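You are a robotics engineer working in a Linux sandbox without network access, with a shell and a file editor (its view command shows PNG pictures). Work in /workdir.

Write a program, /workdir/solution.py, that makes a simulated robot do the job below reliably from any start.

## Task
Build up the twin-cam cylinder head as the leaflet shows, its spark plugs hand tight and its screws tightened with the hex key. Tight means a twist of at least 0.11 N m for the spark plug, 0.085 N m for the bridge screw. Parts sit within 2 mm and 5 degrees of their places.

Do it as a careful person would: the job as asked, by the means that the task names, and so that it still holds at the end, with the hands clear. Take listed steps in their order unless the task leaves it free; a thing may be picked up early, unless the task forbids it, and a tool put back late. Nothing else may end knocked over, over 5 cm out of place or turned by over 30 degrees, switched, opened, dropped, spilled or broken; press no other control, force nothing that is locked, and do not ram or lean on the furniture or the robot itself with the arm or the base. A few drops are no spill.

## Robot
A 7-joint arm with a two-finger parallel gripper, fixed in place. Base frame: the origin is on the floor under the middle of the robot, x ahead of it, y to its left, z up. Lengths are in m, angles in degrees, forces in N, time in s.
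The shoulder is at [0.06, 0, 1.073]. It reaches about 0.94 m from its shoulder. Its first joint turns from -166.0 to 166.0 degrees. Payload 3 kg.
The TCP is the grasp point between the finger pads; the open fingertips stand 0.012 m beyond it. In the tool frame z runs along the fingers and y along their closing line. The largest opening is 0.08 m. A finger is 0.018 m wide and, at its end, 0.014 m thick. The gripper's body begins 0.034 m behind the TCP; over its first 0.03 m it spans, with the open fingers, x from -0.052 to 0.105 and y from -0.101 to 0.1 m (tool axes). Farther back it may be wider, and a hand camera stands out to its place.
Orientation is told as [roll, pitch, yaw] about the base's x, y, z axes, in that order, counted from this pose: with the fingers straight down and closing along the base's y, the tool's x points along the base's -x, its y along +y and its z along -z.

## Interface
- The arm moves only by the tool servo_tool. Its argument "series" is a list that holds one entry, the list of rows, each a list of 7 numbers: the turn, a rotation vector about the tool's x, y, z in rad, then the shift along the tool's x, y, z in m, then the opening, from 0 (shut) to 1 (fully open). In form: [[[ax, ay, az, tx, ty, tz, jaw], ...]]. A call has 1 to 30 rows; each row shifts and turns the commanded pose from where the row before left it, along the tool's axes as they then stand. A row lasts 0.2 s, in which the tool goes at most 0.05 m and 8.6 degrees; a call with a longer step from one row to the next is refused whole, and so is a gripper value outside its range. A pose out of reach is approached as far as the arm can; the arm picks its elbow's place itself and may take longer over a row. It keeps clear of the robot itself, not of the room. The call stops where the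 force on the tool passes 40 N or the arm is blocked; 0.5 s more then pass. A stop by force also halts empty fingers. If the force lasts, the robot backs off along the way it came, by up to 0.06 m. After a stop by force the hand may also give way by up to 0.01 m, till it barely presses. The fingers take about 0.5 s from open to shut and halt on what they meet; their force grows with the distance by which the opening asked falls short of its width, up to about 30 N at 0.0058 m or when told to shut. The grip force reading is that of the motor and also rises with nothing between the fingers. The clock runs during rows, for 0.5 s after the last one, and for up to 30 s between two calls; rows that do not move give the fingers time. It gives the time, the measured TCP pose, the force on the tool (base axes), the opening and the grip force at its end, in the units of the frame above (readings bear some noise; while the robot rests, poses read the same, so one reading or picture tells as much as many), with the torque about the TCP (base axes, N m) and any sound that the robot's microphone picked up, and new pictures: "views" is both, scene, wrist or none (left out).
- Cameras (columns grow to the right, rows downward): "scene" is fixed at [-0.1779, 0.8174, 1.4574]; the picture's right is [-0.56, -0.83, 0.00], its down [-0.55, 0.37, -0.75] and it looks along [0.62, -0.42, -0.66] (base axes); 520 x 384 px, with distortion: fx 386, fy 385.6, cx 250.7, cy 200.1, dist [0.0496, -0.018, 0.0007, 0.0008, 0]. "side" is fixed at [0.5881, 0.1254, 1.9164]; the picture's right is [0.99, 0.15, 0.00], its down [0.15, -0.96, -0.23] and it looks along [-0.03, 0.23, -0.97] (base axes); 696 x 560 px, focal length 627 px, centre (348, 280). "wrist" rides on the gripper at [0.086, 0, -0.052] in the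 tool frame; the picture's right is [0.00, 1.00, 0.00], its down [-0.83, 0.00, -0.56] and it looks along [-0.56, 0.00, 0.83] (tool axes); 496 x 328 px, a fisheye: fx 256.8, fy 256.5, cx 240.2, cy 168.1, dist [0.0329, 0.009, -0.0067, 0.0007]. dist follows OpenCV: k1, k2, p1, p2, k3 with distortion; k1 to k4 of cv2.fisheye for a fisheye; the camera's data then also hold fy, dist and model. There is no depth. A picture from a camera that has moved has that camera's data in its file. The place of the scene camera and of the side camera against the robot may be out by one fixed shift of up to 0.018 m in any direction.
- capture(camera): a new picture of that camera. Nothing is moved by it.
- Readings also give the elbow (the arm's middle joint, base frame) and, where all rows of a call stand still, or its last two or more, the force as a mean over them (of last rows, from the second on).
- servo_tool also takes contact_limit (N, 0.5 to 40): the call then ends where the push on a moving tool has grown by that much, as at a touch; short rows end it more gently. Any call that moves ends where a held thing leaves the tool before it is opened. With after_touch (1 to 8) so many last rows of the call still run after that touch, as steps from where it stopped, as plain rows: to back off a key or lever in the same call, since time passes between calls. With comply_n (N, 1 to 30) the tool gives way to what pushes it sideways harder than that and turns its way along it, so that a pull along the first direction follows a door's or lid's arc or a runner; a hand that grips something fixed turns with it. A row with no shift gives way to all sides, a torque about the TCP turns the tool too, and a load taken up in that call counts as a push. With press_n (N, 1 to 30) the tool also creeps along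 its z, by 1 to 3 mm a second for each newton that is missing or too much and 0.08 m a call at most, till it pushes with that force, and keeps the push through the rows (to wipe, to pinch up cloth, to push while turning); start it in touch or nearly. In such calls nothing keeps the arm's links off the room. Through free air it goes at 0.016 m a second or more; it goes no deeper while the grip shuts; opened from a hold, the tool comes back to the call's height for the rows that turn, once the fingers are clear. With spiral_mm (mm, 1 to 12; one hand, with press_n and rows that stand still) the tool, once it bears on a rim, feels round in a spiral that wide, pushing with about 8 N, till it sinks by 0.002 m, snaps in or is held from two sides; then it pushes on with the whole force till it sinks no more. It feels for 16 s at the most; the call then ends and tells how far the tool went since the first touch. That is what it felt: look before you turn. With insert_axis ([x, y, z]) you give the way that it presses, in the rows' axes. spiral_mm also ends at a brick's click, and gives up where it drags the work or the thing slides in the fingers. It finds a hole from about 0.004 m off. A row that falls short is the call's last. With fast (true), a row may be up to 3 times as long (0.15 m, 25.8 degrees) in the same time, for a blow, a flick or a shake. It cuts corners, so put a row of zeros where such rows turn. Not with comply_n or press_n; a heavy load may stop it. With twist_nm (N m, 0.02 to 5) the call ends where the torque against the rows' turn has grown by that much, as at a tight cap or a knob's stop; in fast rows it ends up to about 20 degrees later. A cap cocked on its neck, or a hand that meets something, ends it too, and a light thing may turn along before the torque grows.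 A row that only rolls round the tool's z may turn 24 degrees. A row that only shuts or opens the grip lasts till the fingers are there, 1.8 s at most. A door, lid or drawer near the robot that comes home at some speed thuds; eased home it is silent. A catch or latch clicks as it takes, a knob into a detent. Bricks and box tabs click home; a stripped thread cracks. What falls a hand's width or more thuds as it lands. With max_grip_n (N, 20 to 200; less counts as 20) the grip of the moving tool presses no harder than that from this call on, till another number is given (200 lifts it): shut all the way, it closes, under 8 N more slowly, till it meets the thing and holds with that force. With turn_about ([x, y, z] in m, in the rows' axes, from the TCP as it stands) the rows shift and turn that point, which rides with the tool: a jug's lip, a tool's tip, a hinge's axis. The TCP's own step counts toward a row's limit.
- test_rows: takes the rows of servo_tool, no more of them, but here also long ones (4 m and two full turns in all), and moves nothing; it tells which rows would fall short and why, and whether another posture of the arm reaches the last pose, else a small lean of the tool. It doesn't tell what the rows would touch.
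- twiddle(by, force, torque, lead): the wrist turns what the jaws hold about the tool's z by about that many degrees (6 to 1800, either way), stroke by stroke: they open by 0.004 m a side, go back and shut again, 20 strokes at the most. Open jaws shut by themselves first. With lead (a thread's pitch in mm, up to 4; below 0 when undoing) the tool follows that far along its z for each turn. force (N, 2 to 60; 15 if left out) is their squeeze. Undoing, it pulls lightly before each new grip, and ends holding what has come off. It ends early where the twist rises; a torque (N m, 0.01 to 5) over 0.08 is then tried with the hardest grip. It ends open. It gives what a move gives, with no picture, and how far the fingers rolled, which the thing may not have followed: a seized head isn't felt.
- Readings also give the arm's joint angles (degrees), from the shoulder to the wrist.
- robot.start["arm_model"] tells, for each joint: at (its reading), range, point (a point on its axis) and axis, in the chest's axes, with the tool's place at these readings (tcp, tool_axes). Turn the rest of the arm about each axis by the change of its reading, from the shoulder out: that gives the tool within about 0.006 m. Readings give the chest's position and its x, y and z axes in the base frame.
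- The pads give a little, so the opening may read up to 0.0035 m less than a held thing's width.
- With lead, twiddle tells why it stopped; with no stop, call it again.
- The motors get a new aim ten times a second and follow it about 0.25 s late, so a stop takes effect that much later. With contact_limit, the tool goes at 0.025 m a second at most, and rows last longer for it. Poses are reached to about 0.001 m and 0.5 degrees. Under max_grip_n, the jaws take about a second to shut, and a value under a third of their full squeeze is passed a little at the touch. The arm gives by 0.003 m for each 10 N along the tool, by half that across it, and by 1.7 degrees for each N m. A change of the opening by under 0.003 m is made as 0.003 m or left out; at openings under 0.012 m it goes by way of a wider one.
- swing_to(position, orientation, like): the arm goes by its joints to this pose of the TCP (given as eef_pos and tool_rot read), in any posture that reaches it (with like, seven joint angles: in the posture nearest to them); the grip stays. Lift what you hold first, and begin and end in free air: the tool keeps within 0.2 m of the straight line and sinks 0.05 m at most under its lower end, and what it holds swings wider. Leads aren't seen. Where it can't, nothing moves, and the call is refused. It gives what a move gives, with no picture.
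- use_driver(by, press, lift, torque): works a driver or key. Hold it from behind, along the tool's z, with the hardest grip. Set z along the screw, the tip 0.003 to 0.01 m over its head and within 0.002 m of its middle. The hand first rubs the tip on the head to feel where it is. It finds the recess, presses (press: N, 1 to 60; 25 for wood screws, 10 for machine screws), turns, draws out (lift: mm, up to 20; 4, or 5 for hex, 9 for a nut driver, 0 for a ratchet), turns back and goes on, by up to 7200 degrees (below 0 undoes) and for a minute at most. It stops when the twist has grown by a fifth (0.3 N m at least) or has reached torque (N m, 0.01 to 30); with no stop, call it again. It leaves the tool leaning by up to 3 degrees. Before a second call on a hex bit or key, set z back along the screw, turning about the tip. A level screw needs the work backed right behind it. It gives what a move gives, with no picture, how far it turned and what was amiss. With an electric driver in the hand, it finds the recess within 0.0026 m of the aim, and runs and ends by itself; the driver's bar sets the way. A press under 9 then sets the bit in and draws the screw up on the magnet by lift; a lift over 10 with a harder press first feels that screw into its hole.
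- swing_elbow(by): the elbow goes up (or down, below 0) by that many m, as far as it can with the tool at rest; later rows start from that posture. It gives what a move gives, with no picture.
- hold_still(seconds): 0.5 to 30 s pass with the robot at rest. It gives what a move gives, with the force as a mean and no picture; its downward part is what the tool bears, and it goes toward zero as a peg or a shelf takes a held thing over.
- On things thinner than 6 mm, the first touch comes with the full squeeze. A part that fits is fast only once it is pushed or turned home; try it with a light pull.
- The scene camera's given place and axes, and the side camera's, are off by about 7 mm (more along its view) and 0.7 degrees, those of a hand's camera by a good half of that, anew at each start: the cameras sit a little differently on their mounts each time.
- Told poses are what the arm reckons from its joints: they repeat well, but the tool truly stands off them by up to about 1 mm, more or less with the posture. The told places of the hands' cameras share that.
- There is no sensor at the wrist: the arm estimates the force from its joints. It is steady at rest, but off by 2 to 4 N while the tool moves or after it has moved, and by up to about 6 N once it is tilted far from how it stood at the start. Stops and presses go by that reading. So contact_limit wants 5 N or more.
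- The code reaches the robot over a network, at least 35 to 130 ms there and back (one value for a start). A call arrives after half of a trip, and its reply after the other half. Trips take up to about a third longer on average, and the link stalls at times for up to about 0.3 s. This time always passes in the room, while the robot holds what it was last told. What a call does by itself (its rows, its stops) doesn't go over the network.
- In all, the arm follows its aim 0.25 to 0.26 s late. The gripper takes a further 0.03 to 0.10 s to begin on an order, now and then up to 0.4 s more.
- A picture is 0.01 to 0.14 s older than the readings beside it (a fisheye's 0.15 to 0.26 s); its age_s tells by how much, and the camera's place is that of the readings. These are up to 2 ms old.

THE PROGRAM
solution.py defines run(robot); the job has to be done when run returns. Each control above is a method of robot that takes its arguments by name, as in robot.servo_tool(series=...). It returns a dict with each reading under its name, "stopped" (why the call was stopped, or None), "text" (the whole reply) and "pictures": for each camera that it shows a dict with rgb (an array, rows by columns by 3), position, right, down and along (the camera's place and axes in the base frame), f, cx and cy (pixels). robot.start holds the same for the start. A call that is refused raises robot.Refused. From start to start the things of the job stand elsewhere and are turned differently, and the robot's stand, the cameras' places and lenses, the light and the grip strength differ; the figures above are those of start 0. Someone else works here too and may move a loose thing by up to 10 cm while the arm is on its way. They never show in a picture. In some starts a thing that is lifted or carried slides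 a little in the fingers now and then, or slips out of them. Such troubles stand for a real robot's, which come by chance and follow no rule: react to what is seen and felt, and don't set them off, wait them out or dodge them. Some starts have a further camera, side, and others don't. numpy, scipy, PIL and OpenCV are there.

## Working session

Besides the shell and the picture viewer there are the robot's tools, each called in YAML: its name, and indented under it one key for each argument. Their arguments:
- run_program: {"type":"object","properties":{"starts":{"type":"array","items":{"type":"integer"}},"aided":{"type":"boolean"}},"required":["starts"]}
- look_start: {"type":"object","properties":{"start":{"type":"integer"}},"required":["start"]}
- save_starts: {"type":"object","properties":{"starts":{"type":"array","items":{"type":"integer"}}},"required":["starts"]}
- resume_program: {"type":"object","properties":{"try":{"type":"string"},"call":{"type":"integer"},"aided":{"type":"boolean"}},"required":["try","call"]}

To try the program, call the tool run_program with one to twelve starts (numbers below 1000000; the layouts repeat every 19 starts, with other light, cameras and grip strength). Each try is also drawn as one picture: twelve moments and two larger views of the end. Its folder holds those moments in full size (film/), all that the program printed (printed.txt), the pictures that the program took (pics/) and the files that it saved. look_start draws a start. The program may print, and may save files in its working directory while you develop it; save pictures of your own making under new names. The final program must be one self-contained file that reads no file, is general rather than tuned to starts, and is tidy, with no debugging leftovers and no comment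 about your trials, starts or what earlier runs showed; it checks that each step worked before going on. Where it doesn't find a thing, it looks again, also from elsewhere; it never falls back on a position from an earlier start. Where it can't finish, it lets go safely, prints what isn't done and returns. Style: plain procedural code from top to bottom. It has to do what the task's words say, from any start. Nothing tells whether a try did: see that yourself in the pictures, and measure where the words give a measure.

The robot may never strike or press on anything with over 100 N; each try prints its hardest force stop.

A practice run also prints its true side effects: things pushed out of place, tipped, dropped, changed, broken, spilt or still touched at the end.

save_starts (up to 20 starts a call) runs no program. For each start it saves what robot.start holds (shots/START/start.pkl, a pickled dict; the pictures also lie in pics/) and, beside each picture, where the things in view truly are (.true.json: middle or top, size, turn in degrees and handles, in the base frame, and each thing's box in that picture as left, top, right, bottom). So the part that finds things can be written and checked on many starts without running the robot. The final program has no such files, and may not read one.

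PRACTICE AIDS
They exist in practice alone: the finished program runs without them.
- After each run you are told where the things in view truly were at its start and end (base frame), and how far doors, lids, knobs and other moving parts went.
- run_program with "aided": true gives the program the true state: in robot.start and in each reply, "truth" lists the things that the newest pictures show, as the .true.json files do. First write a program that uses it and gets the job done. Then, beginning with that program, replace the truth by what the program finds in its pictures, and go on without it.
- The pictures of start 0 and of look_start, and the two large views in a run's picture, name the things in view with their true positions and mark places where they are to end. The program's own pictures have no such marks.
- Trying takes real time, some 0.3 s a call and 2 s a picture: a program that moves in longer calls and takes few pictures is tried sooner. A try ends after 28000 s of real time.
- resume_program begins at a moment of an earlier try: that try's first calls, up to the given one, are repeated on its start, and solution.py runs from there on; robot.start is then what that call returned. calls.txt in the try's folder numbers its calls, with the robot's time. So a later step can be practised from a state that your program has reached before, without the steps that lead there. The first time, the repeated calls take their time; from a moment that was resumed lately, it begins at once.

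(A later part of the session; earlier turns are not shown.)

```bash
cd /workdir; cat src/30_edges* src/35_shapes* src/40_head* src/45_find*
```

```text
# ---------------------------------------------------------------- fitting outlines to pictures
# A mark is a row of nine numbers: a point of an outline, the outline's direction there, and the
# change of colour that is to be expected from its left side to its right side.

LIGHTER = np.full(3, 3 ** -0.5)
WARMER = unit([1, 0.2, -1.2])


def line_marks(a, b, change, n):
    a, b = np.array(a, float), np.array(b, float)
    points = a + ((np.arange(n) + 0.5) / n)[:, None] * (b - a)
    return np.hstack([points, np.tile(unit(b - a), (n, 1)), np.tile(change, (n, 1))])


def ring_marks(centre, r, change, n):
    """Marks round a level circle; the change is from inside to outside."""
    a = np.linspace(0, 2 * np.pi, n, endpoint=False)
    out = np.stack([np.cos(a), np.sin(a), 0 * a], 1)
    return np.hstack([centre + r * out, np.cross(Z, out), np.tile(change, (n, 1))])


def rectangle_marks(centre, half_x, half_y, change, step):
    """Marks round a level rectangle; the change is from inside to outside."""
    corners = centre + np.array([[-1, -1, 0], [1, -1, 0], [1, 1, 0], [-1, 1, 0]]) * [half_x, half_y, 0]
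    return np.vstack([line_marks(a, b, change, max(3, int(np.linalg.norm(b - a) / step)))
                      for a, b in zip(corners, np.roll(corners, -1, 0))])


def find_edges(cam, marks, pose, reach):
    """Look across each mark for its edge. Gives the pixels found, their normals, which marks show, and which were found."""
    at = project(cam, apply(pose, marks[:, :3]))
    along = unit(project(cam, apply(pose, marks[:, :3] + 1e-4 * marks[:, 3:6])) - at)
    across = np.stack([-along[:, 1], along[:, 0]], 1)
    steps = np.arange(-reach - 2, reach + 2.01, 0.25)
    profile = sample(cam['rgb'], at[:, None] + steps[None, :, None] * across[:, None])
    slope = 4 * gaussian_filter1d((profile * marks[:, None, 6:]).sum(2), 2.5, axis=1, order=1)[:, 7:-7]
    steps, every = steps[7:-7], np.arange(len(at))
    peaks = (slope[:, 1:-1] >= slope[:, :-2]) & (slope[:, 1:-1] >= slope[:, 2:])
    best = (slope[:, 1:-1] * peaks * np.exp(-0.5 * (steps[1:-1] / reach) ** 2)).argmax(1) + 1
    before, top, after = slope[every, best - 1], slope[every, best], slope[every, best + 1]
    offset = steps[best] + 0.125 * np.clip((before - after) / np.minimum(before - 2 * top + after, -1e-6), -2, 2)
    shows = sample(cam['clear'], at[None])[0] > 0.99
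    return at + offset[:, None] * across, across, shows, shows & peaks[every, best - 1] & (top > 4)


def fit_pose(cams, outline, pose, slack, reaches=(6, 4, 2.5, 2), axes=None):
    """Move a pose so that the outline lies on edges in the pictures.

    outline(eye) gives the marks as seen from a point in the thing's own frame. slack tells how far the
    pose may be out: three shifts (m) and three turns (degrees) along the axes, about their origin.
    Gives the pose, and the share of the marks in view that lie on an edge.
    """
    axes = shift(pose[:3, 3]) if axes is None else axes
    scale = np.concatenate([slack[:3], np.radians(slack[3:])])
    local, x, share = inverse(axes) @ pose, np.zeros(6), 0.0
    for reach in reaches:
        seen, shown = [], 0
        for cam in cams:
            marks = outline(apply(inverse(pose), cam['pose'][:3, 3]))
            pixels, across, shows, found = find_edges(cam, marks, pose, reach)
            seen.append((cam, marks[found, :3], pixels[found], across[found]))
            shown += shows.sum()

        def misses(x):
            moved = axes @ nudge(x * scale) @ local
            return np.concatenate([((project(c, apply(moved, p)) - q) * n).sum(1) for c, p, q, n in seen])

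        if len(misses(x)) < 8:
            return pose, 0.0
        for _ in range(5):
            miss = misses(x)
            slope = np.stack([(misses(x + 1e-3 * e) - miss) / 1e-3 for e in np.eye(6)], 1)
            weighted = slope.T / (1 + (miss / (0.25 * reach)) ** 2)
            x = x - np.linalg.solve(weighted @ slope + np.eye(6), weighted @ miss + x)
        pose = axes @ nudge(x * scale) @ local
        share = (np.abs(misses(x)) < 0.9).sum() / max(shown, 1)
    return pose, share


def edge_strength(cam, marks, poses):
    """For each pose and mark, how plainly the picture shows that edge there, from 0 to 1."""
    at, ahead = (project(cam, points @ poses[:, :3, :3].transpose(0, 2, 1) + poses[:, None, :3, 3])
                 for points in (marks[:, :3], marks[:, :3] + 1e-4 * marks[:, 3:6]))
    across = 1.5 * unit(ahead - at)[..., ::-1] * [-1, 1]
    soft = cv2.GaussianBlur(cam['rgb'], (0, 0), 1)
    change = ((sample(soft, at + across) - sample(soft, at - across)) * marks[:, 6:]).sum(2)
    return np.clip(change / 35, 0, 1) * sample(cam['clear'], at)


def best_shift(cam, marks, pose, reach):
    """The shift in pixels that brings the marks onto the strongest edges."""
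    at = project(cam, apply(pose, marks[:, :3]))
    along = unit(project(cam, apply(pose, marks[:, :3] + 1e-4 * marks[:, 3:6])) - at)
    across = 2 * np.stack([-along[:, 1], along[:, 0]], 1)
    soft = cv2.GaussianBlur(cam['rgb'], (0, 0), 1.2)
    shifts = grid(reach, reach, 1)[..., :2].reshape(-1, 1, 2)
    change = ((sample(soft, at + across + shifts) - sample(soft, at - across + shifts)) * marks[:, 6:]).sum(2)
    return shifts[(np.clip(change, -50, 50) * sample(cam['clear'], at + shifts)).sum(1).argmax(), 0]


# ---------------------------------------------------------------- the shapes of things
# A shape is a list of convex solids, given in mm in the thing's own frame.

WOOD, BLACK, STEEL, WHITE, BLUE, RED, BROWN, GREEN, FLOOR, MIRROR, SHADE = range(11)
COLOURS = np.array([[62, 46, 25], [8, 8, 8], [45, 45, 45], [90, 88, 82], [12, 28, 62], [62, 12, 12],
                    [42, 26, 15], [12, 32, 16], [35, 25, 22], [30, 24, 15], [12, 8, 5]])


def solid(corners, colour):
    """A convex solid: its corners, its planes, and points along its edges with the two normals that meet there."""
    corners = np.array(corners, float) / 1000
    hull = ConvexHull(corners)
    edges = []
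    for face, neighbours in enumerate(hull.neighbors):
        for k, other in enumerate(neighbours):
            first, second = hull.equations[[face, other], :3]
            if other > face and first @ second < 0.9999:
                a, b = corners[np.delete(hull.simplices[face], k)]
                n = int(np.clip(np.linalg.norm(b - a) / 0.002, 1, 30))
                edges += [[*(a + (i + 0.5) / n * (b - a)), *unit(b - a), *first, *second] for i in range(n)]
    return dict(corners=corners, planes=np.unique(hull.equations.round(6), axis=0), edges=np.array(edges), colour=colour)


def box(low, high, colour):
    return solid([(x, y, z) for x in (low[0], high[0]) for y in (low[1], high[1]) for z in (low[2], high[2])], colour)


def circle(r, sides=20):
    a = np.linspace(0, 2 * np.pi, sides, endpoint=False)
    return r * np.stack([np.cos(a), np.sin(a)], 1)


def post(low, high, r, colour, at=(0, 0), top_r=None):
    """A cylinder or cone along z."""
    return solid([(*(p + at), z) for z, size in ((low, r), (high, top_r or r)) for p in circle(size)], colour)


def bar(low, high, section, colour):
    """A prism along x."""
    return solid([(x, *p) for x in (low, high) for p in section], colour)


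def lobe(middle, toward):
    nose = 15 * np.array([np.sin(np.radians(toward)), np.cos(np.radians(toward))])
    return bar(middle - 6.2, middle + 6.2, [*circle(12), *(circle(5, 12) + nose)], STEEL)


def camshaft(colour, hub, hub_r, timing):
    return ([bar(-78, -8.3, circle(8.8), BLACK), bar(-8.3, 8.3, circle(9), colour), bar(8.3, 78, circle(8.8), BLACK),
             bar(78, 99.3, circle(11), STEEL), bar(-101, -78, circle(11), STEEL), bar(-106.5, -100, circle(14), STEEL),
             bar(-112, -106.5, circle(25.5), BLACK), bar(-112 - hub, -112, circle(hub_r), colour)]
            + [lobe(x, timing * np.sign(x)) for x in (-59.5, -24.5, 24.5, 59.5)])


def tappet(r):
    return [post(0, 24, r, MIRROR), post(11, 13.3, r + 0.03, BLACK)]


def bridge():
    """A bar on three feet, with the half-round bearings between them."""
    feet = [[(-72, 0), (-54.3, 0), (-52, 7), (-72, 7)], [(-72, 7), (-52, 7), (-47, 11), (-72, 11)],
            [(-31.7, 0), (0, 0), (0, 7), (-34, 7)], [(-34, 7), (0, 7), (0, 11), (-39, 11)]]
    return ([box((-9, -72, 11), (9, 72, 18), MIRROR)]
            + [bar(-9, 9, np.array(foot) * [side, 1], MIRROR) for foot in feet for side in (-1, 1)]
            + [post(-0.1, 18.1, r, BLACK, (0, y)) for y, r in ((-64, 2.9), (-19, 3.5), (19, 3.5), (64, 2.9))])


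OCTAGON = np.array([(y * a, z * b) for y, z in ((8.2, 6), (4.6, 9.7)) for a in (-1, 1) for b in (-1, 1)])
SHAPES = {
    'plug': [post(0, 12.8, 6.6, BLACK), post(12.8, 21.7, 8.9, STEEL), post(21.7, 32.6, 10.3, STEEL),
             post(32.6, 67.7, 6, WHITE), post(67.7, 75.8, 2.5, STEEL)],
    'large tappet': tappet(15),
    'small tappet': tappet(13) + [post(23, 24.1, 9.75, BLACK)],
    'inlet cam': camshaft(BLUE, 14, 20, -44),
    'exhaust cam': camshaft(RED, 1.5, 15, 44),
    'bridge': bridge(),
    'screw': [post(0, 24.8, 2.75, BLACK), post(24.8, 30.6, 4.8, BLACK)],
    'key': [solid([(x * a, *(p * size)) for x, size in ((33.2, 1), (36.7, 0.6)) for a in (-1, 1) for p in OCTAGON], RED),
            post(-24.5, -9, 4.5, RED, top_r=8), post(-102, -24.5, 2.6, BLACK), box((-5, -4, 9), (5, 4, 9.8), BLACK)],
    'stand': [box((-35, -35, 0), (35, 35, 40), BROWN)],
    'block': [box((-115, -30, 0), (115, 30, 20), BROWN)]
             + [post(19, 20.1, r, BLACK, (x, 0)) for x, r in ((-95, 3.2), (-65, 3.2), (-35, 3.2), (-5, 3.2), (40, 7), (90, 7))],
    'rack': [box((-100, -70, 0), (100, 70, 8), BROWN)]
            + [bar(x - 6.5, x + 6.5, [(y, 0), (y, 20.5), (y + 15 * a, 35.5), (y + 18 * a, 34), (y + 18 * a, 0)], BROWN)
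               for x in (-88, 88) for y in (-40, 40) for a in (-1, 1)],
    'leaflet': [bar(-210, 210, [(2, 0), (0, 3), (166, 249), (168, 246)], WHITE)],
    'head': [box((-121, -96, -82), (121, 96, -73), GREEN), box((-94, -67, -73), (94, 67, -16), STEEL), box((-97.5, -72, -16), (97.5, 72, 0), STEEL)]
            + [part for a in (-1, 1) for b in (-1, 1) for part in (
                post(-73, -66, 6.5, STEEL, (109 * a, 84 * b)), post(22, 31, 3.5, STEEL, (88 * a, 19 * b)),
                box((79 * a, 0, 0), (97.5 * a, 72 * b, 22.5), STEEL), box((8 * a, 66 * b, -59), (76 * a, 77 * b, -21), STEEL),
                box((11 * a, 77 * b, -43), (17 * a, 88 * b, -37), STEEL), box((67 * a, 77 * b, -43), (73 * a, 88 * b, -37), STEEL))],
}
TIP = -0.102 * Z        # the key's tip, in its own frame


def corners_of(kind):
    return np.vstack([part['corners'] for part in SHAPES[kind]])


def size_of(kind):
    return np.ptp(corners_of(kind), axis=0).max()


def middle_of(kind, pose):
    return apply(pose, (corners_of(kind).min(0) + corners_of(kind).max(0)) / 2)


def cast(shape, origins, ways, up=None):
    """For each ray, how far it goes till it meets the shape (infinity if it does not), and the colour there.

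    Polished steel mirrors the bench, but not on faces that are turned up.
    """
    far = np.full(np.broadcast(origins, ways).shape[:-1], np.inf)
    colour = np.full(far.shape, WOOD)
    for part in shape:
        normals, offsets = part['planes'][:, :3], part['planes'][:, 3]
        facing = ways @ normals.T + 1e-12
        meets = -(origins @ normals.T + offsets) / facing
        entries = np.where(facing < 0, meets, -np.inf)
        entry = entries.max(-1)
        nearer = (entry < np.where(facing > 0, meets, np.inf).min(-1)) & (entry < far) & (entry > 0)
        far[nearer], colour[nearer] = entry[nearer], part['colour']
        if part['colour'] == MIRROR and up is not None:
            colour[nearer & ((normals @ up)[entries.argmax(-1)] > 0.13)] = STEEL
    return far, colour


def outline_of(shape, eye, up=Z, others=()):
    """Marks along the edges at which the colour changes, as seen from a point in the shape's frame.

    Others are further shapes, with their poses in that frame, which may hide it or stand behind it.
    """
    edges = np.vstack([part['edges'] for part in shape])
    sight = edges[:, :3] - eye
    first, second = (edges[:, 6:9] * sight).sum(1), (edges[:, 9:] * sight).sum(1)
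    sharp = (edges[:, 6:9] * edges[:, 9:]).sum(1) < 0.8
    keep = (first * second < 0) | (sharp & (first < 0))
    edges, sight = edges[keep], sight[keep]
    side = 0.0004 * unit(np.cross(sight, edges[:, 3:6]))
    ways = unit(np.stack([sight, sight - side, sight + side]))
    far, colour = cast(shape, eye, ways, up)
    own = np.isfinite(far[1:]).any(0)
    for other, pose in others:
        depth, tint = cast(other, apply(inverse(pose), eye), ways @ pose[:3, :3], up @ pose[:3, :3])
        far, colour = np.minimum(far, depth), np.where(depth < far, tint, colour)
    faint = (colour[1] == colour[2]) | np.isin(colour[1:], (WOOD, MIRROR)).all(0)
    keep = (far[0] > np.linalg.norm(sight, axis=1) - 0.0005) & own & ~faint
    return np.hstack([edges[:, :6], unit(COLOURS[colour[2]] - COLOURS[colour[1]])])[keep]


def surface_of(kind):
    return np.vstack([part['edges'][::2, :3] for part in SHAPES[kind]] + [corners_of(kind)])


def covered(cam, kind, pose, margin, colours=()):
    """Where a picture shows a thing, with a margin in pixels. Its parts in these colours are left out."""
    cover = np.zeros(cam['rgb'].shape[:2], np.uint8)
    for part in SHAPES[kind]:
        points = apply(pose, np.vstack([part['corners'], part['edges'][:, :3]]))
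        points = points[angle(points - cam['pose'][:3, 3], cam['pose'][:3, 2]) < 80]
        if len(points) and part['colour'] not in colours:
            cv2.fillConvexPoly(cover, cv2.convexHull(project(cam, points).round().astype(np.int32)), 1)
    return cv2.dilate(cover, np.ones((2 * margin + 1,) * 2, np.uint8)) > 0


def outline_among(thing, pose):
    """The outline of a thing in a pose, among the things near it, as a function of the eye's place."""
    others = [(SHAPES[other['kind']], inverse(pose) @ other['pose']) for other in things
              if other is not thing and other is not arm['load'] and np.linalg.norm(other['pose'][:3, 3] - pose[:3, 3])
              < 0.08 + (size_of(other['kind']) + size_of(thing['kind'])) / 2]
    return lambda eye: outline_of(SHAPES[thing['kind']], eye, pose[2, :3], others)
# ---------------------------------------------------------------- the head and the hand's camera
# The head's frame: the origin is in the middle of its deck, x runs along the camshafts, away from
# their gears, and y toward the inlet side.

DECK = 0.082            # the deck's height over the bench
WALL = 0.0225           # the height of the bearing walls, and of the camshafts' axes, over the deck
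WALL_X, CAM_Y, SCREW_Y, DOWEL_Y, PLUG_X = 0.088, 0.043, 0.064, 0.019, 0.042
BORE_X = (-0.0595, -0.0245, 0.0245, 0.0595)


def head_marks():
    marks = [ring_marks(np.array([x, side * CAM_Y, -0.0007]), r, LIGHTER, 24)
             for x in BORE_X for side, r in ((1, 0.0154), (-1, 0.0134))]
    for side in (-1, 1):
        marks.append(ring_marks(np.array([side * PLUG_X, 0, -0.0007]), 0.0072, LIGHTER, 24))
        marks.append(rectangle_marks(np.array([0, side * 0.0625, 0]), 0.0065, 0.0052,
                                     unit([1, 0.4, 0] if side > 0 else [0, 0.7, 0.7]), 0.002))
        marks += [ring_marks(np.array([side * WALL_X, y, WALL - 0.0003]), 0.003, LIGHTER, 12) for y in (-SCREW_Y, SCREW_Y)]
    return np.vstack(marks)


def pad_marks(opening):
    """Where the dark pads meet the white fingers, in the tool's frame."""
    marks = []
    for side in (-1, 1):
        y = side * (opening / 2 + PAD[0])
        marks.append(line_marks((0.009, y, -0.004), (0.009, y, 0.007), side * LIGHTER, 10))
        y = side * (opening / 2 + PAD[1])
        marks.append(line_marks((-0.007, y, PAD[2]), (0.008, y, PAD[2]), side * LIGHTER, 10))
        y = side * opening / 2
        marks.append(line_marks((0.009, y + side * 0.001, PAD[3]), (0.009, y + side * 0.008, PAD[3]), -side * LIGHTER, 6))
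    return np.vstack(marks)


PAD = [0.0092, 0.0085, -0.0058, 0.0091]


def mount_camera(cam):
    """Put a picture of the hand's camera in its true place, and mask out the hand."""
    cam['tool'] = cam['told'] @ inverse(room['told mount'])
    cam['pose'] = cam['tool'] @ room['mount']
    clear = np.zeros(cam['rgb'].shape[:2], np.uint8)
    clear[4:-4, 4:-4] = 1
    half = cam['opening'] / 2
    for side in (-1, 1):
        for lump in ([(-0.0005, -0.006), (-0.0005, 0.012), (0.015, 0.012), (0.016, -0.006)],
                     [(0.008, -0.006), (0.016, -0.006), (0.028, -0.022), (0.028, -0.04), (0, -0.04), (0.008, -0.02)]):
            points = [(x, side * (half + y), z) for y, z in lump for x in (-0.0095, 0.0095)]
            cv2.fillConvexPoly(clear, cv2.convexHull(project(cam, apply(cam['tool'], points)).astype(np.int32)), 0)
    rim = [(-0.02, y, -0.033) for y in np.linspace(-0.11, 0.11, 23)] + [(0.03, y, -0.033) for y in (0.11, 0, -0.11)]
    cv2.fillPoly(clear, [project(cam, apply(cam['tool'], rim)).astype(np.int32)], 0)
    cam['clear'] = cv2.erode(clear, np.ones((3, 3), np.uint8)).astype(np.float32)
    return cam


def look():
    """A picture from the hand's camera, with the arm at rest. Empty fingers are opened, and a load is masked out."""
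    rows = 2
    if not arm['load'] and arm['jaw'] < 1 and headroom(relief(0.004), arm['pose'][None], fingers(0.08))[0] > 0.002:
        arm['jaw'], rows = 1.0, 4
    cam = camera(send(still(rows), views='wrist')['pictures']['wrist'])
    cam.update(told=cam['pose'], opening=arm['opening'], reading=arm['pose'])
    mount_camera(cam)
    if arm['load']:
        cam['clear'][covered(cam, arm['load']['kind'], cam['tool'] @ arm['held'], 4)] = 0
    return cam


def spot_green_plate(cam):
    """Where a picture shows the head's green base plate, or None."""
    r, g, b = cv2.GaussianBlur(cam['rgb'], (0, 0), 0.8).transpose(2, 0, 1)
    pixels = np.argwhere((g > 1.25 * r) & (g > 1.1 * b) & (g > 20))[:, ::-1]
    points = on_level(cam, pixels, room['bench'] + 0.005)
    points = points[(radius(points) < 1.0) & (radius(points) > 0.25), :2]
    if len(points) < 60:
        return None
    points = points[np.linalg.norm(points - np.median(points, 0), axis=1) < 0.25]
    return np.array([*cv2.minEnclosingCircle(points.astype(np.float32))[0], room['bench'] + DECK]) if len(points) > 50 else None


def match_deck(cam, guess):
    """The head's rough pose from the pattern of its bores, and how well that pattern matches."""
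    patch = grid(0.074, 0.07, 0.002)
    pattern = np.ones(patch.shape[:2], np.float32)
    for x, y, r, shade in ([(x, CAM_Y, 0.0155, 0.5) for x in BORE_X] + [(x, -CAM_Y, 0.0135, 0.5) for x in BORE_X]
                           + [(x, 0, 0.007, 0.1) for x in (-PLUG_X, PLUG_X)]):
        pattern[np.linalg.norm(patch - [x, y, 0], axis=2) < r] = shade
    pattern, grey, best = cv2.GaussianBlur(pattern, (0, 0), 1), cam['rgb'].min(2), (0, None)
    for yaw in range(0, 180, 2):
        area = apply(shift(guess) @ turn(Z, yaw), grid(0.2, 0.2, 0.002))
        match = cv2.matchTemplate(sample(grey, project(cam, area)), pattern, cv2.TM_CCOEFF_NORMED)
        row, column = np.unravel_index(match.argmax(), match.shape)
        if match[row, column] > best[0]:
            best = match[row, column], shift(area[row + len(patch) // 2, column + len(patch[0]) // 2]) @ turn(Z, yaw)
    if best[1] is None:
        return best
    label = grid(0.006, 0.006, 0.002)
    inlet, exhaust = (sample(cam['rgb'], project(cam, apply(best[1], label + [0, y, 0]))).mean((0, 1)) for y in (0.0625, -0.0625))
    return best[0], best[1] @ turn(Z, 0 if (exhaust - inlet) @ WARMER > 0 else 180)


def calibrate(cams):
    """Find the camera's true mount and the head's pose together, from the bores and the finger pads in all pictures."""
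    marks = head_marks()
    mounts = np.array([inverse(cam['reading']) @ cam['told'] for cam in cams])
    room['told mount'] = frame(Rotation.from_matrix(mounts[:, :3, :3]).mean().as_matrix(), mounts[:, :3, 3].mean(0))
    for first in (True, False, False):
        seen, shares = [], []
        for cam in map(mount_camera, cams):
            pads, whole = pad_marks(cam['opening']), dict(cam, clear=np.ones_like(cam['clear']))
            for view, outline, pose, slack in ((cam, marks, room['head'], (0.01, 0.01, 0.01, 1, 1, 2)),
                                               (whole, pads, cam['tool'], (0.008, 0.008, 0.008, 0.1, 0.1, 0.5))):
                if first:
                    middle = apply(pose, outline[:, :3].mean(0))
                    way = rays(view, project(view, middle) + best_shift(view, outline, pose, 32))
                    eye = cam['pose'][:3, 3]
                    pose = shift(eye + way * np.linalg.norm(middle - eye) - middle) @ pose
                pose, share = fit_pose([view], lambda eye: outline, pose, slack, (9, 6, 4, 2.5, 2) if first else (3, 2))
                pixels, across, _, found = find_edges(view, outline, pose, 2)
                if share > 0.4:
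                    seen.append((cam, outline is pads, outline[found, :3], pixels[found], across[found]))
                shares.append(share)

        def misses(x):
            mount, head = room['mount'] @ nudge(x), room['head'] @ nudge([*x[6:9], 0, 0, x[9]])
            parts = [((project(dict(cam, pose=cam['tool'] @ mount), apply(cam['tool'] if on_hand else head, points)) - pixels)
                      * across).sum(1) * (1.5 if on_hand else 1) for cam, on_hand, points, pixels, across in seen]
            return np.concatenate(parts + [x * 50])

        x = least_squares(misses, np.zeros(10), loss='soft_l1', f_scale=0.7, x_scale=0.001).x
        room['mount'], room['head'] = room['mount'] @ nudge(x), room['head'] @ nudge([*x[6:9], 0, 0, x[9]])
    room['bench'] = room['head'][2, 3] - DECK
    return np.median(shares) > 0.5 and np.median(np.abs(misses(np.zeros(10)))) < 0.8



def viewpoint(target, distance, spin=0.0, lean=0.0):
    """The tool pose at which the hand's camera looks at a point from this distance."""
    pose = posture(target, spin, lean)
    return shift(-pose[:3, :3] @ apply(room['mount'], distance * Z)) @ pose


def start_up(robot):
    start = robot.start
    arm.update(robot=robot, model=start['arm_model'], chest=np.array(start['chest position']),
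               jaw=1.0, load=None, failed=[], blocked=[], aim=np.eye(4))
    take_readings(start)
    room.clear()
    things.clear()
    room['bench'] = 0.74
    room['told mount'] = room['mount'] = inverse(arm['pose']) @ camera(start['pictures']['wrist'])['pose']


def glances():
    """Pictures that may show the head: first those of the fixed cameras, then the hand's from all round the robot."""
    for name in ('scene', 'side'):
        if name in arm['robot'].start['pictures']:
            yield camera(arm['robot'].start['pictures'][name])
    for yaw in (0, 45, 90, 135, -45, -90, -135):
        travel(viewpoint(apply(turn(Z, yaw), (0.65, 0, room['bench'])), 0.45, 0, -10), 0.3)
        yield look()


def measure_head(cam):
    """Take pictures from all round the head, and fix its pose and the camera's mount by them."""
    cams, middle = [cam], room['head'][:3, 3]
    for spin in (-100, -30, 45, 120, 195):
        travel(posture(middle + 0.1 * Z, spin), DECK + 0.1)
        cams.append(look())
    for leans in ((25, 15), (-25, -15, -5)):
        views = [viewpoint(middle, 0.2, 0, lean) for lean in leans]
        travel(views[solve_joints(views)[1].argmax()], DECK + 0.1)
        cams.append(look())
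    learn_wood(cams)
    return calibrate(cams)


def find_head():
    bench, mount = room['bench'], room['mount']
    for guess in map(spot_green_plate, glances()):
        if guess is not None:
            travel(viewpoint(guess, 0.32, 0, -10), 0.21)
            cam = look()
            score, room['head'] = match_deck(cam, guess)
            if score > 0.4 and measure_head(cam):
                things.append(dict(kind='head', pose=room['head'], fitted=True))
                return
            room.update(bench=bench, mount=mount)
            del room['head']
    raise Lost('the cylinder head is not to be found')
```

```bash
cd /workdir; cat src/50_survey* 
```

```text
# ---------------------------------------------------------------- finding things on the bench

def lying(height, pitch):
    return shift(0, 0, height) @ turn(Y, pitch)


# A bridge may fall on any of its four sides; it is turned over by way of standing on end.
SIDES = np.array([lying(0.009, roll) @ shift(0, 0, -0.009) for roll in range(0, 360, 90)])
ON_END = shift(0, 0, 0.072) @ turn(X, 90) @ shift(0, 0, -0.009)

# For each kind, in the order of the search: how many there are, and the ways in which it rests on the bench.
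STOCK = {
    'leaflet': (1, [shift(0, 0, 0)]),
    'key': (1, [shift(0, 0, 0.112), shift(0, 0, 0.0082) @ turn(X, 87)]),
    'inlet cam': (1, [shift(0, 0, 0.036), lying(0.018, 4)]),
    'exhaust cam': (1, [shift(0, 0, 0.036), lying(0.018, 4)]),
    'block': (1, [shift(0, 0, 0)]),
    'rack': (1, [shift(0, 0, 0)]),
    'bridge': (2, list(SIDES[:2])),
    'plug': (2, [lying(0.010, 90) @ shift(0, 0, -0.038)]),
    'large tappet': (4, [shift(0, 0, 0), lying(0.015, 90) @ shift(0, 0, -0.012)]),
    'small tappet': (4, [shift(0, 0, 0), lying(0.013, 90) @ shift(0, 0, -0.012), lying(0.024, 180)]),
    'screw': (4, [lying(0.0043, 84) @ shift(0, 0, -0.0155), lying(0.0306, 180)]),
    'stand': (1, [shift(0, 0, 0)]),
}
CAMS = 'inlet cam', 'exhaust cam'
TAPPETS = 'large tappet', 'small tappet'
RODS = 'plug', 'screw'
ROUND = TAPPETS + RODS


def hues(rgb):
    """Redness, blueness and brightness, on a log scale."""
    level = np.log(rgb + 2)
    return level[..., 0] - level[..., 1], level[..., 2] - level[..., 1], level.mean(-1)


def learn_wood(cams):
    spots = apply(room['head'], grid(0.5, 0.15, 0.005) - [0, 0.04, DECK])
    red, blue, _ = hues(np.vstack([sample(cam['rgb'], project(cam, spots))[sample(cam['clear'], project(cam, spots)) > 0.99] for cam in cams]))
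    yellowish = (blue < -0.2) & (red > 0.05) & (red < 0.5)
    room['wood'] = np.percentile(red[yellowish], 40), np.median(blue[yellowish])


def sort_colours(cam):
    """One layer for each colour, told against the bench's wood; all are zero where the picture does not count."""
    red, blue, light = hues(cv2.GaussianBlur(cam['rgb'], (0, 0), 0.6))
    red, blue = red - room['wood'][0], blue - room['wood'][1]
    wooden = np.hypot(red, blue) < 0.06
    light = light - (np.clip(np.median(light[wooden]), 4.3, 5.0) if wooden.sum() > 2000 else 4.7)
    grey, lit, dark = blue - red > 0.28, light > -1.3, light < -1.05
    label = np.select([red > 0.5, lit & (blue > 0.65), lit & (red < -0.38) & (blue < 0.28), dark & (blue - red < -0.2),
                       dark | (grey & (light < -0.55)), grey, blue > 0.15, red > 0.07],
                      [RED, BLUE, GREEN, SHADE, BLACK, STEEL, FLOOR, BROWN], WOOD)
    cam['colours'] = np.eye(len(COLOURS), dtype=np.float32)[label] * cam['clear'][..., None]


def blank_out(cams, thing, spared=(BROWN, GREEN)):
    """Take a thing that is known out of the pictures' colour layers. Bases, on which others may lie, are spared."""
    for cam in cams:
        cam['colours'][covered(cam, thing['kind'], thing['pose'], 1, spared)] = 0


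def colour_map(cams, spots):
    """The share of each colour at a grid of points, from the pictures that look most squarely down on them."""
    votes = np.zeros(spots.shape[:2] + (len(COLOURS),), np.float32)
    for cam in cams:
        square = np.clip(-unit(spots - cam['pose'][:3, 3])[..., 2], 0, 1)
        rows, columns = np.flatnonzero((square > 0.55).any(1)), np.flatnonzero((square > 0.55).any(0))
        if len(rows):
            part = np.s_[rows[0]:rows[-1] + 1, columns[0]:columns[-1] + 1]
            votes[part] += sample(cam['colours'], project(cam, spots[part])) * square[part][..., None] ** 12
    return votes / (votes.sum(2, keepdims=True) + 0.002)


def top_view(kind, rest, step):
    """A resting thing from above, as weights for its colours and for the rim around it, and its mean height."""
    corners = apply(rest, corners_of(kind))
    half = step * np.ceil((np.linalg.norm(corners[:, :2], axis=1).max() + 0.007) / step)
    above = grid(half, half, step) + Z
    far, colour = cast(SHAPES[kind], apply(inverse(rest), above), -rest[2, :3])
    inside = np.isfinite(far)
    if kind == 'leaflet':
        inside &= above[..., 1] < 0.03
    colour[(colour == WHITE) | (colour == MIRROR)] = STEEL
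    gap = step * cv2.distanceTransform(np.uint8(~inside), cv2.DIST_L2, 3)
    layers = {c: inside & (colour == c) for c in np.unique(colour[inside])}
    layers['rim'] = (gap > 0.0025) & (gap < 0.007) & ~np.isfinite(far)
    total = sum(layer.sum() ** 0.5 for layer in layers.values())
    return {c: np.float32(layer / layer.sum() ** 0.5 / total) for c, layer in layers.items()}, np.mean(1 - far[inside])


def likely_poses(cams, kind, zone):
    """Where the pictures look like a thing of this kind, as scores and poses, the best first."""
    found, step = [], 0.0015 if size_of(kind) < 0.1 else 0.003
    for rest in STOCK[kind][1]:
        layers, height = top_view(kind, rest, step)
        spots = apply(zone['pose'], grid(*zone['half'], step) + height * Z)
        shares = colour_map(cams, spots)
        unknown = 1 - shares.sum(2)
        shares[..., BLACK] += shares[..., SHADE] * (kind != 'screw')        # a strip of shaded wood has a screw's size
        maps = {c: shares[..., c] for c in layers if c != 'rim'}
        maps['rim'] = shares[..., WOOD] + shares[..., GREEN] + (0 if BROWN in maps else shares[..., BROWN] + 0.5 * shares[..., FLOOR])
        size = len(layers['rim'])
        best, best_yaw = np.zeros(unknown.shape), np.zeros(unknown.shape)
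        yaws = range(-20, 21, 2) if kind == 'leaflet' else range(0, 360, 10 if size_of(kind) < 0.1 else 4)
        for yaw in [0] if kind in ROUND and abs(rest[2, 2]) > 0.9 else yaws:
            turned = cv2.getRotationMatrix2D((size // 2, size // 2), -yaw, 1)
            score = sum(cv2.filter2D(maps[c] + 0.5 * unknown, -1, cv2.warpAffine(layer, turned, (size, size)))
                        for c, layer in layers.items())
            best_yaw[score > best] = yaw
            best = np.maximum(best, score)
        for _ in range(STOCK[kind][0] + 3):
            row, column = np.unravel_index(best.argmax(), best.shape)
            found.append((best[row, column], shift(spots[row, column] - height * Z) @ frame(zone['pose'][:3, :3]) @ turn(Z, best_yaw[row, column]) @ rest))
            cv2.circle(best, (int(column), int(row)), 8, 0, -1)
    return sorted(found, key=lambda item: -item[0])


def best_views(cams, kind, pose, n=4):
    """The pictures that show a thing best, without what other things hide."""
    points = apply(pose, corners_of(kind)[::3])[None]
    views = [dict(cam, clear=cam['colours'].sum(2)) for cam in cams]
    worth = [sample(view['clear'], project(view, points)).mean() / np.linalg.norm(view['pose'][:3, 3] - pose[:3, 3]) ** 2 for view in views]
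    return [views[i] for i in np.argsort(worth)[::-1][:n] if worth[i] > 0.35 * max(worth)]


def upright(kind, pose):
    """A round thing's pose, turned about its own axis so that its y axis is level."""
    if kind not in ROUND:
        return pose
    down = -pose[2, :3] if abs(pose[2, 2]) < 0.9 else pose[0, :3]
    return pose @ turn(Z, heading(down))


def refit(views, thing, rise=0.0002, tilt=0.1, reaches=(6, 4, 2.5, 2)):
    """Set a thing's pose by its outline in pictures, and tell how well that fits. Its height and tilt may be out by so much."""
    kind, pose = thing['kind'], thing['pose']
    pose, share = fit_pose(views, outline_among(thing, pose), pose, (0.005, 0.005, rise, tilt, tilt, 5), reaches,
                           shift(middle_of(kind, pose)))
    thing['pose'] = upright(kind, pose)
    return share


def fit_roll(views, thing, rolls):
    """Turn a camshaft about its axis so that its lobes stand as the pictures show them."""
    tries = []
    for roll in rolls:
        pose = thing['pose'] @ turn(X, roll)
        outline = outline_among(thing, pose)

        def lobes(eye):
            marks = outline(eye)
            return marks[(abs(marks[:, 0]) < 0.07) & (np.hypot(marks[:, 1], marks[:, 2]) > 0.0115)]

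        tries.append(fit_pose(views, lobes, pose, (1e-4, 1e-4, 1e-4, 8, 0.01, 0.01), (3, 2), pose))
    thing['pose'] = max(tries, key=lambda item: item[1])[0]


def lies_flat(thing):
    """Whether there is bare bench under all of a thing."""
    return headroom(relief(0.001, thing), thing['pose'][None], surface_of(thing['kind'])) > apply(
        thing['pose'], surface_of(thing['kind']))[:, 2].min() - room['bench'] - 0.001


def gap_under(thing):
    """How far a thing's lowest points are over what lies beneath them; below zero if they are sunk into it."""
    points = apply(thing['pose'], corners_of(thing['kind']))
    above = points[points[:, 2] < points[:, 2].min() + 0.001] + 0.012 * Z
    falls = [cast(SHAPES[other['kind']], apply(inverse(other['pose']), above), -other['pose'][2, :3])[0].min()
             for other in things if other is not thing and other is not arm['load']]
    return min(above[:, 2].min() - room['bench'], *falls) - 0.012


def own_outline(view, thing):
    return outline_of(SHAPES[thing['kind']], apply(inverse(thing['pose']), view['pose'][:3, 3]), thing['pose'][2, :3])


def rough_fit(views, thing):
    """Shift a thing's pose, and tip that of a lying rod, to where its outline lies on the strongest edges."""
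    kind, pose = thing['kind'], thing['pose']
    middle, rod = shift(middle_of(kind, pose)), kind in RODS and abs(pose[2, 2]) < 0.5
    tipped = [middle @ turn(pose[:3, 1], tip) @ inverse(middle) @ pose for tip in ((0, -15, 15) if rod else (0,))]
    steps = np.mgrid[-7.5:8:1.5, -7.5:8:1.5, -3:np.clip(3 - 1000 * gap_under(thing), 7, 24):1.5].reshape(3, -1).T / 1000
    poses = np.repeat(tipped, len(steps), 0)
    poses[:, :3, 3] += np.tile(steps, (len(tipped), 1))
    outlines = [own_outline(view, thing) for view in views]
    thing['pose'] = poses[np.argmax(sum(edge_strength(view, marks[::1 + len(marks) // 80], poses).mean(1) for view, marks in zip(views, outlines)))]


def shown(views, thing):
    """One if the pictures show enough of a thing's outline, and less if it is mostly hidden."""
    outline, pose = outline_among(thing, thing['pose']), thing['pose']
    marks = [outline(apply(inverse(pose), view['pose'][:3, 3])) for view in views]
    seen = sum(sample(view['clear'], project(view, apply(pose, some[None, :, :3]))).sum() for view, some in zip(views, marks) if len(some))
    return min(1, seen / sum(len(own_outline(view, thing)) for view in views) / 0.5)


def locate(views, thing):
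    """A thing's exact pose from several pictures, and how well its outline fits."""
    kind, first = thing['kind'], thing['pose']
    if kind not in GRIPS:
        return refit(views, thing)
    if kind == 'bridge' and abs(first[2, 1]) < 0.5:
        first = thing['pose'] = max(first @ SIDES, key=lambda pose: refit(views, dict(thing, pose=pose), reaches=(9, 6, 4, 2)))
    tries = []
    for coarse in (False, True):
        thing['pose'] = first
        if coarse:
            rough_fit(views, thing)
        tries.append((refit(views, thing, 0.003, 6, (9, 6, 4, 2.5, 2)[coarse:]) * shown(views, thing), thing['pose']))
        if tries[-1][0] > 0.8:
            break
    share, thing['pose'] = max(tries, key=lambda item: item[0])
    if kind in CAMS:
        fit_roll(views, thing, range(0, 360, 20))
    if kind in CAMS or kind == 'key' and first[2, 2] > 0.9:
        return refit(views, thing, 0.001, 3)
    start, end = (middle_of(kind, pose) * [1, 1, 0] for pose in (first, thing['pose']))
    flat = dict(thing, pose=shift(end) @ turn(Z, heading((thing['pose'] @ inverse(first))[:3, 0])) @ shift(-start) @ first)
    flat_share = refit(views, flat) * shown(views, flat)
    on_end = kind == 'screw' and first[2, 2] < -0.9
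    if flat_share > share - 0.15 or abs(gap_under(thing)) > 0.003 or on_end:
        share, thing['pose'] = flat_share, flat['pose']
    return 0.0 if on_end and not lies_flat(thing) else share


def of_kind(kind):
    return [thing for thing in things if thing['kind'] == kind]


def missing():
    return [kind for kind in STOCK if len(of_kind(kind)) < STOCK[kind][0]]


def add_thing(cams, thing):
    things.append(thing)
    blank_out(cams, thing)


def forget(thing):
    things[:] = [other for other in things if other is not thing]


def search(cams, zone, guesses=()):
    """Look through pictures for all that is missing. Guesses are things that may still be where they were."""
    for cam in cams:
        sort_colours(cam)
    for thing in things:
        if thing is not arm['load']:
            blank_out(cams, thing)
    for kind in missing():
        if kind == 'stand':
            for base in of_kind('block') + of_kind('rack'):
                blank_out(cams, base, ())
        poses = [pose for score, pose in likely_poses(cams, kind, zone) if score > (0.55 if kind in CAMS else 0.62)]
        poses += [thing['pose'] for thing in guesses if thing['kind'] == kind]
        for needed in (0.7, 0.45):      # the plainest matches are taken first
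            for pose in poses:
                apart_by = [np.linalg.norm(middle_of(kind, pose) - middle_of(kind, other['pose'])) for other in of_kind(kind)]
                if kind in missing() and min(apart_by, default=1) > 0.01:
                    thing, views = dict(kind=kind, pose=pose, fitted=False), best_views(cams, kind, pose)
                    if len(views) > (kind in GRIPS) and (locate(views, thing) > needed or kind == 'leaflet'):
                        add_thing(cams, thing)


def overhead(target, height):
    """An easy tool pose whose camera looks down on a point, as squarely as it can."""
    ways = np.array([(spin, lean) for spin in (0, 180) for lean in (-34, -20, 0, 20, 34, 50)])
    views = [viewpoint(target, height, *way) for way in ways]
    joints, reached = solve_joints(views)
    slant = np.array([angle((view @ room['mount'])[:3, 2], -Z) for view in views])
    return views[np.argmin(slant / 15 + 6 * strain(joints) + abs(ways[:, 0] - spin_of(arm['pose'])) / 300 + 100 * ~reached)]


def survey(rows):
    """Pictures from above of the bench, along rows of (y, height, x's) in the head's frame."""
    cams = []
    for y, height, xs in rows:
        for x in xs:
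            spot = apply(room['head'], (x, y, -DECK))
            if radius(spot) < 0.98:
                spot -= unit((spot - SHOULDER) * [1, 1, 0]) * max(0, radius(spot) - 0.85)
                view = overhead(spot, height)
                spare = min(view[2, 3] - room['bench'] - 0.16, headroom(relief(0.02), view[None], hand_points())[0] - 0.03)
                travel(shift(0, 0, max(0, -spare)) @ view, 0.17)
                cams.append(look())
    return cams


FIRST_ROWS = [(-0.17, 0.27, np.linspace(-0.51, 0.51, 7)), (-0.02, 0.35, (0.42, 0.25, -0.25, -0.42)), (0.12, 0.27, np.linspace(-0.51, 0.51, 7))]
SECOND_ROWS = [(-0.24, 0.22, np.linspace(-0.56, 0.56, 8)), (-0.06, 0.22, np.linspace(-0.56, 0.56, 8)), (0.17, 0.22, np.linspace(-0.56, 0.56, 8))]
```

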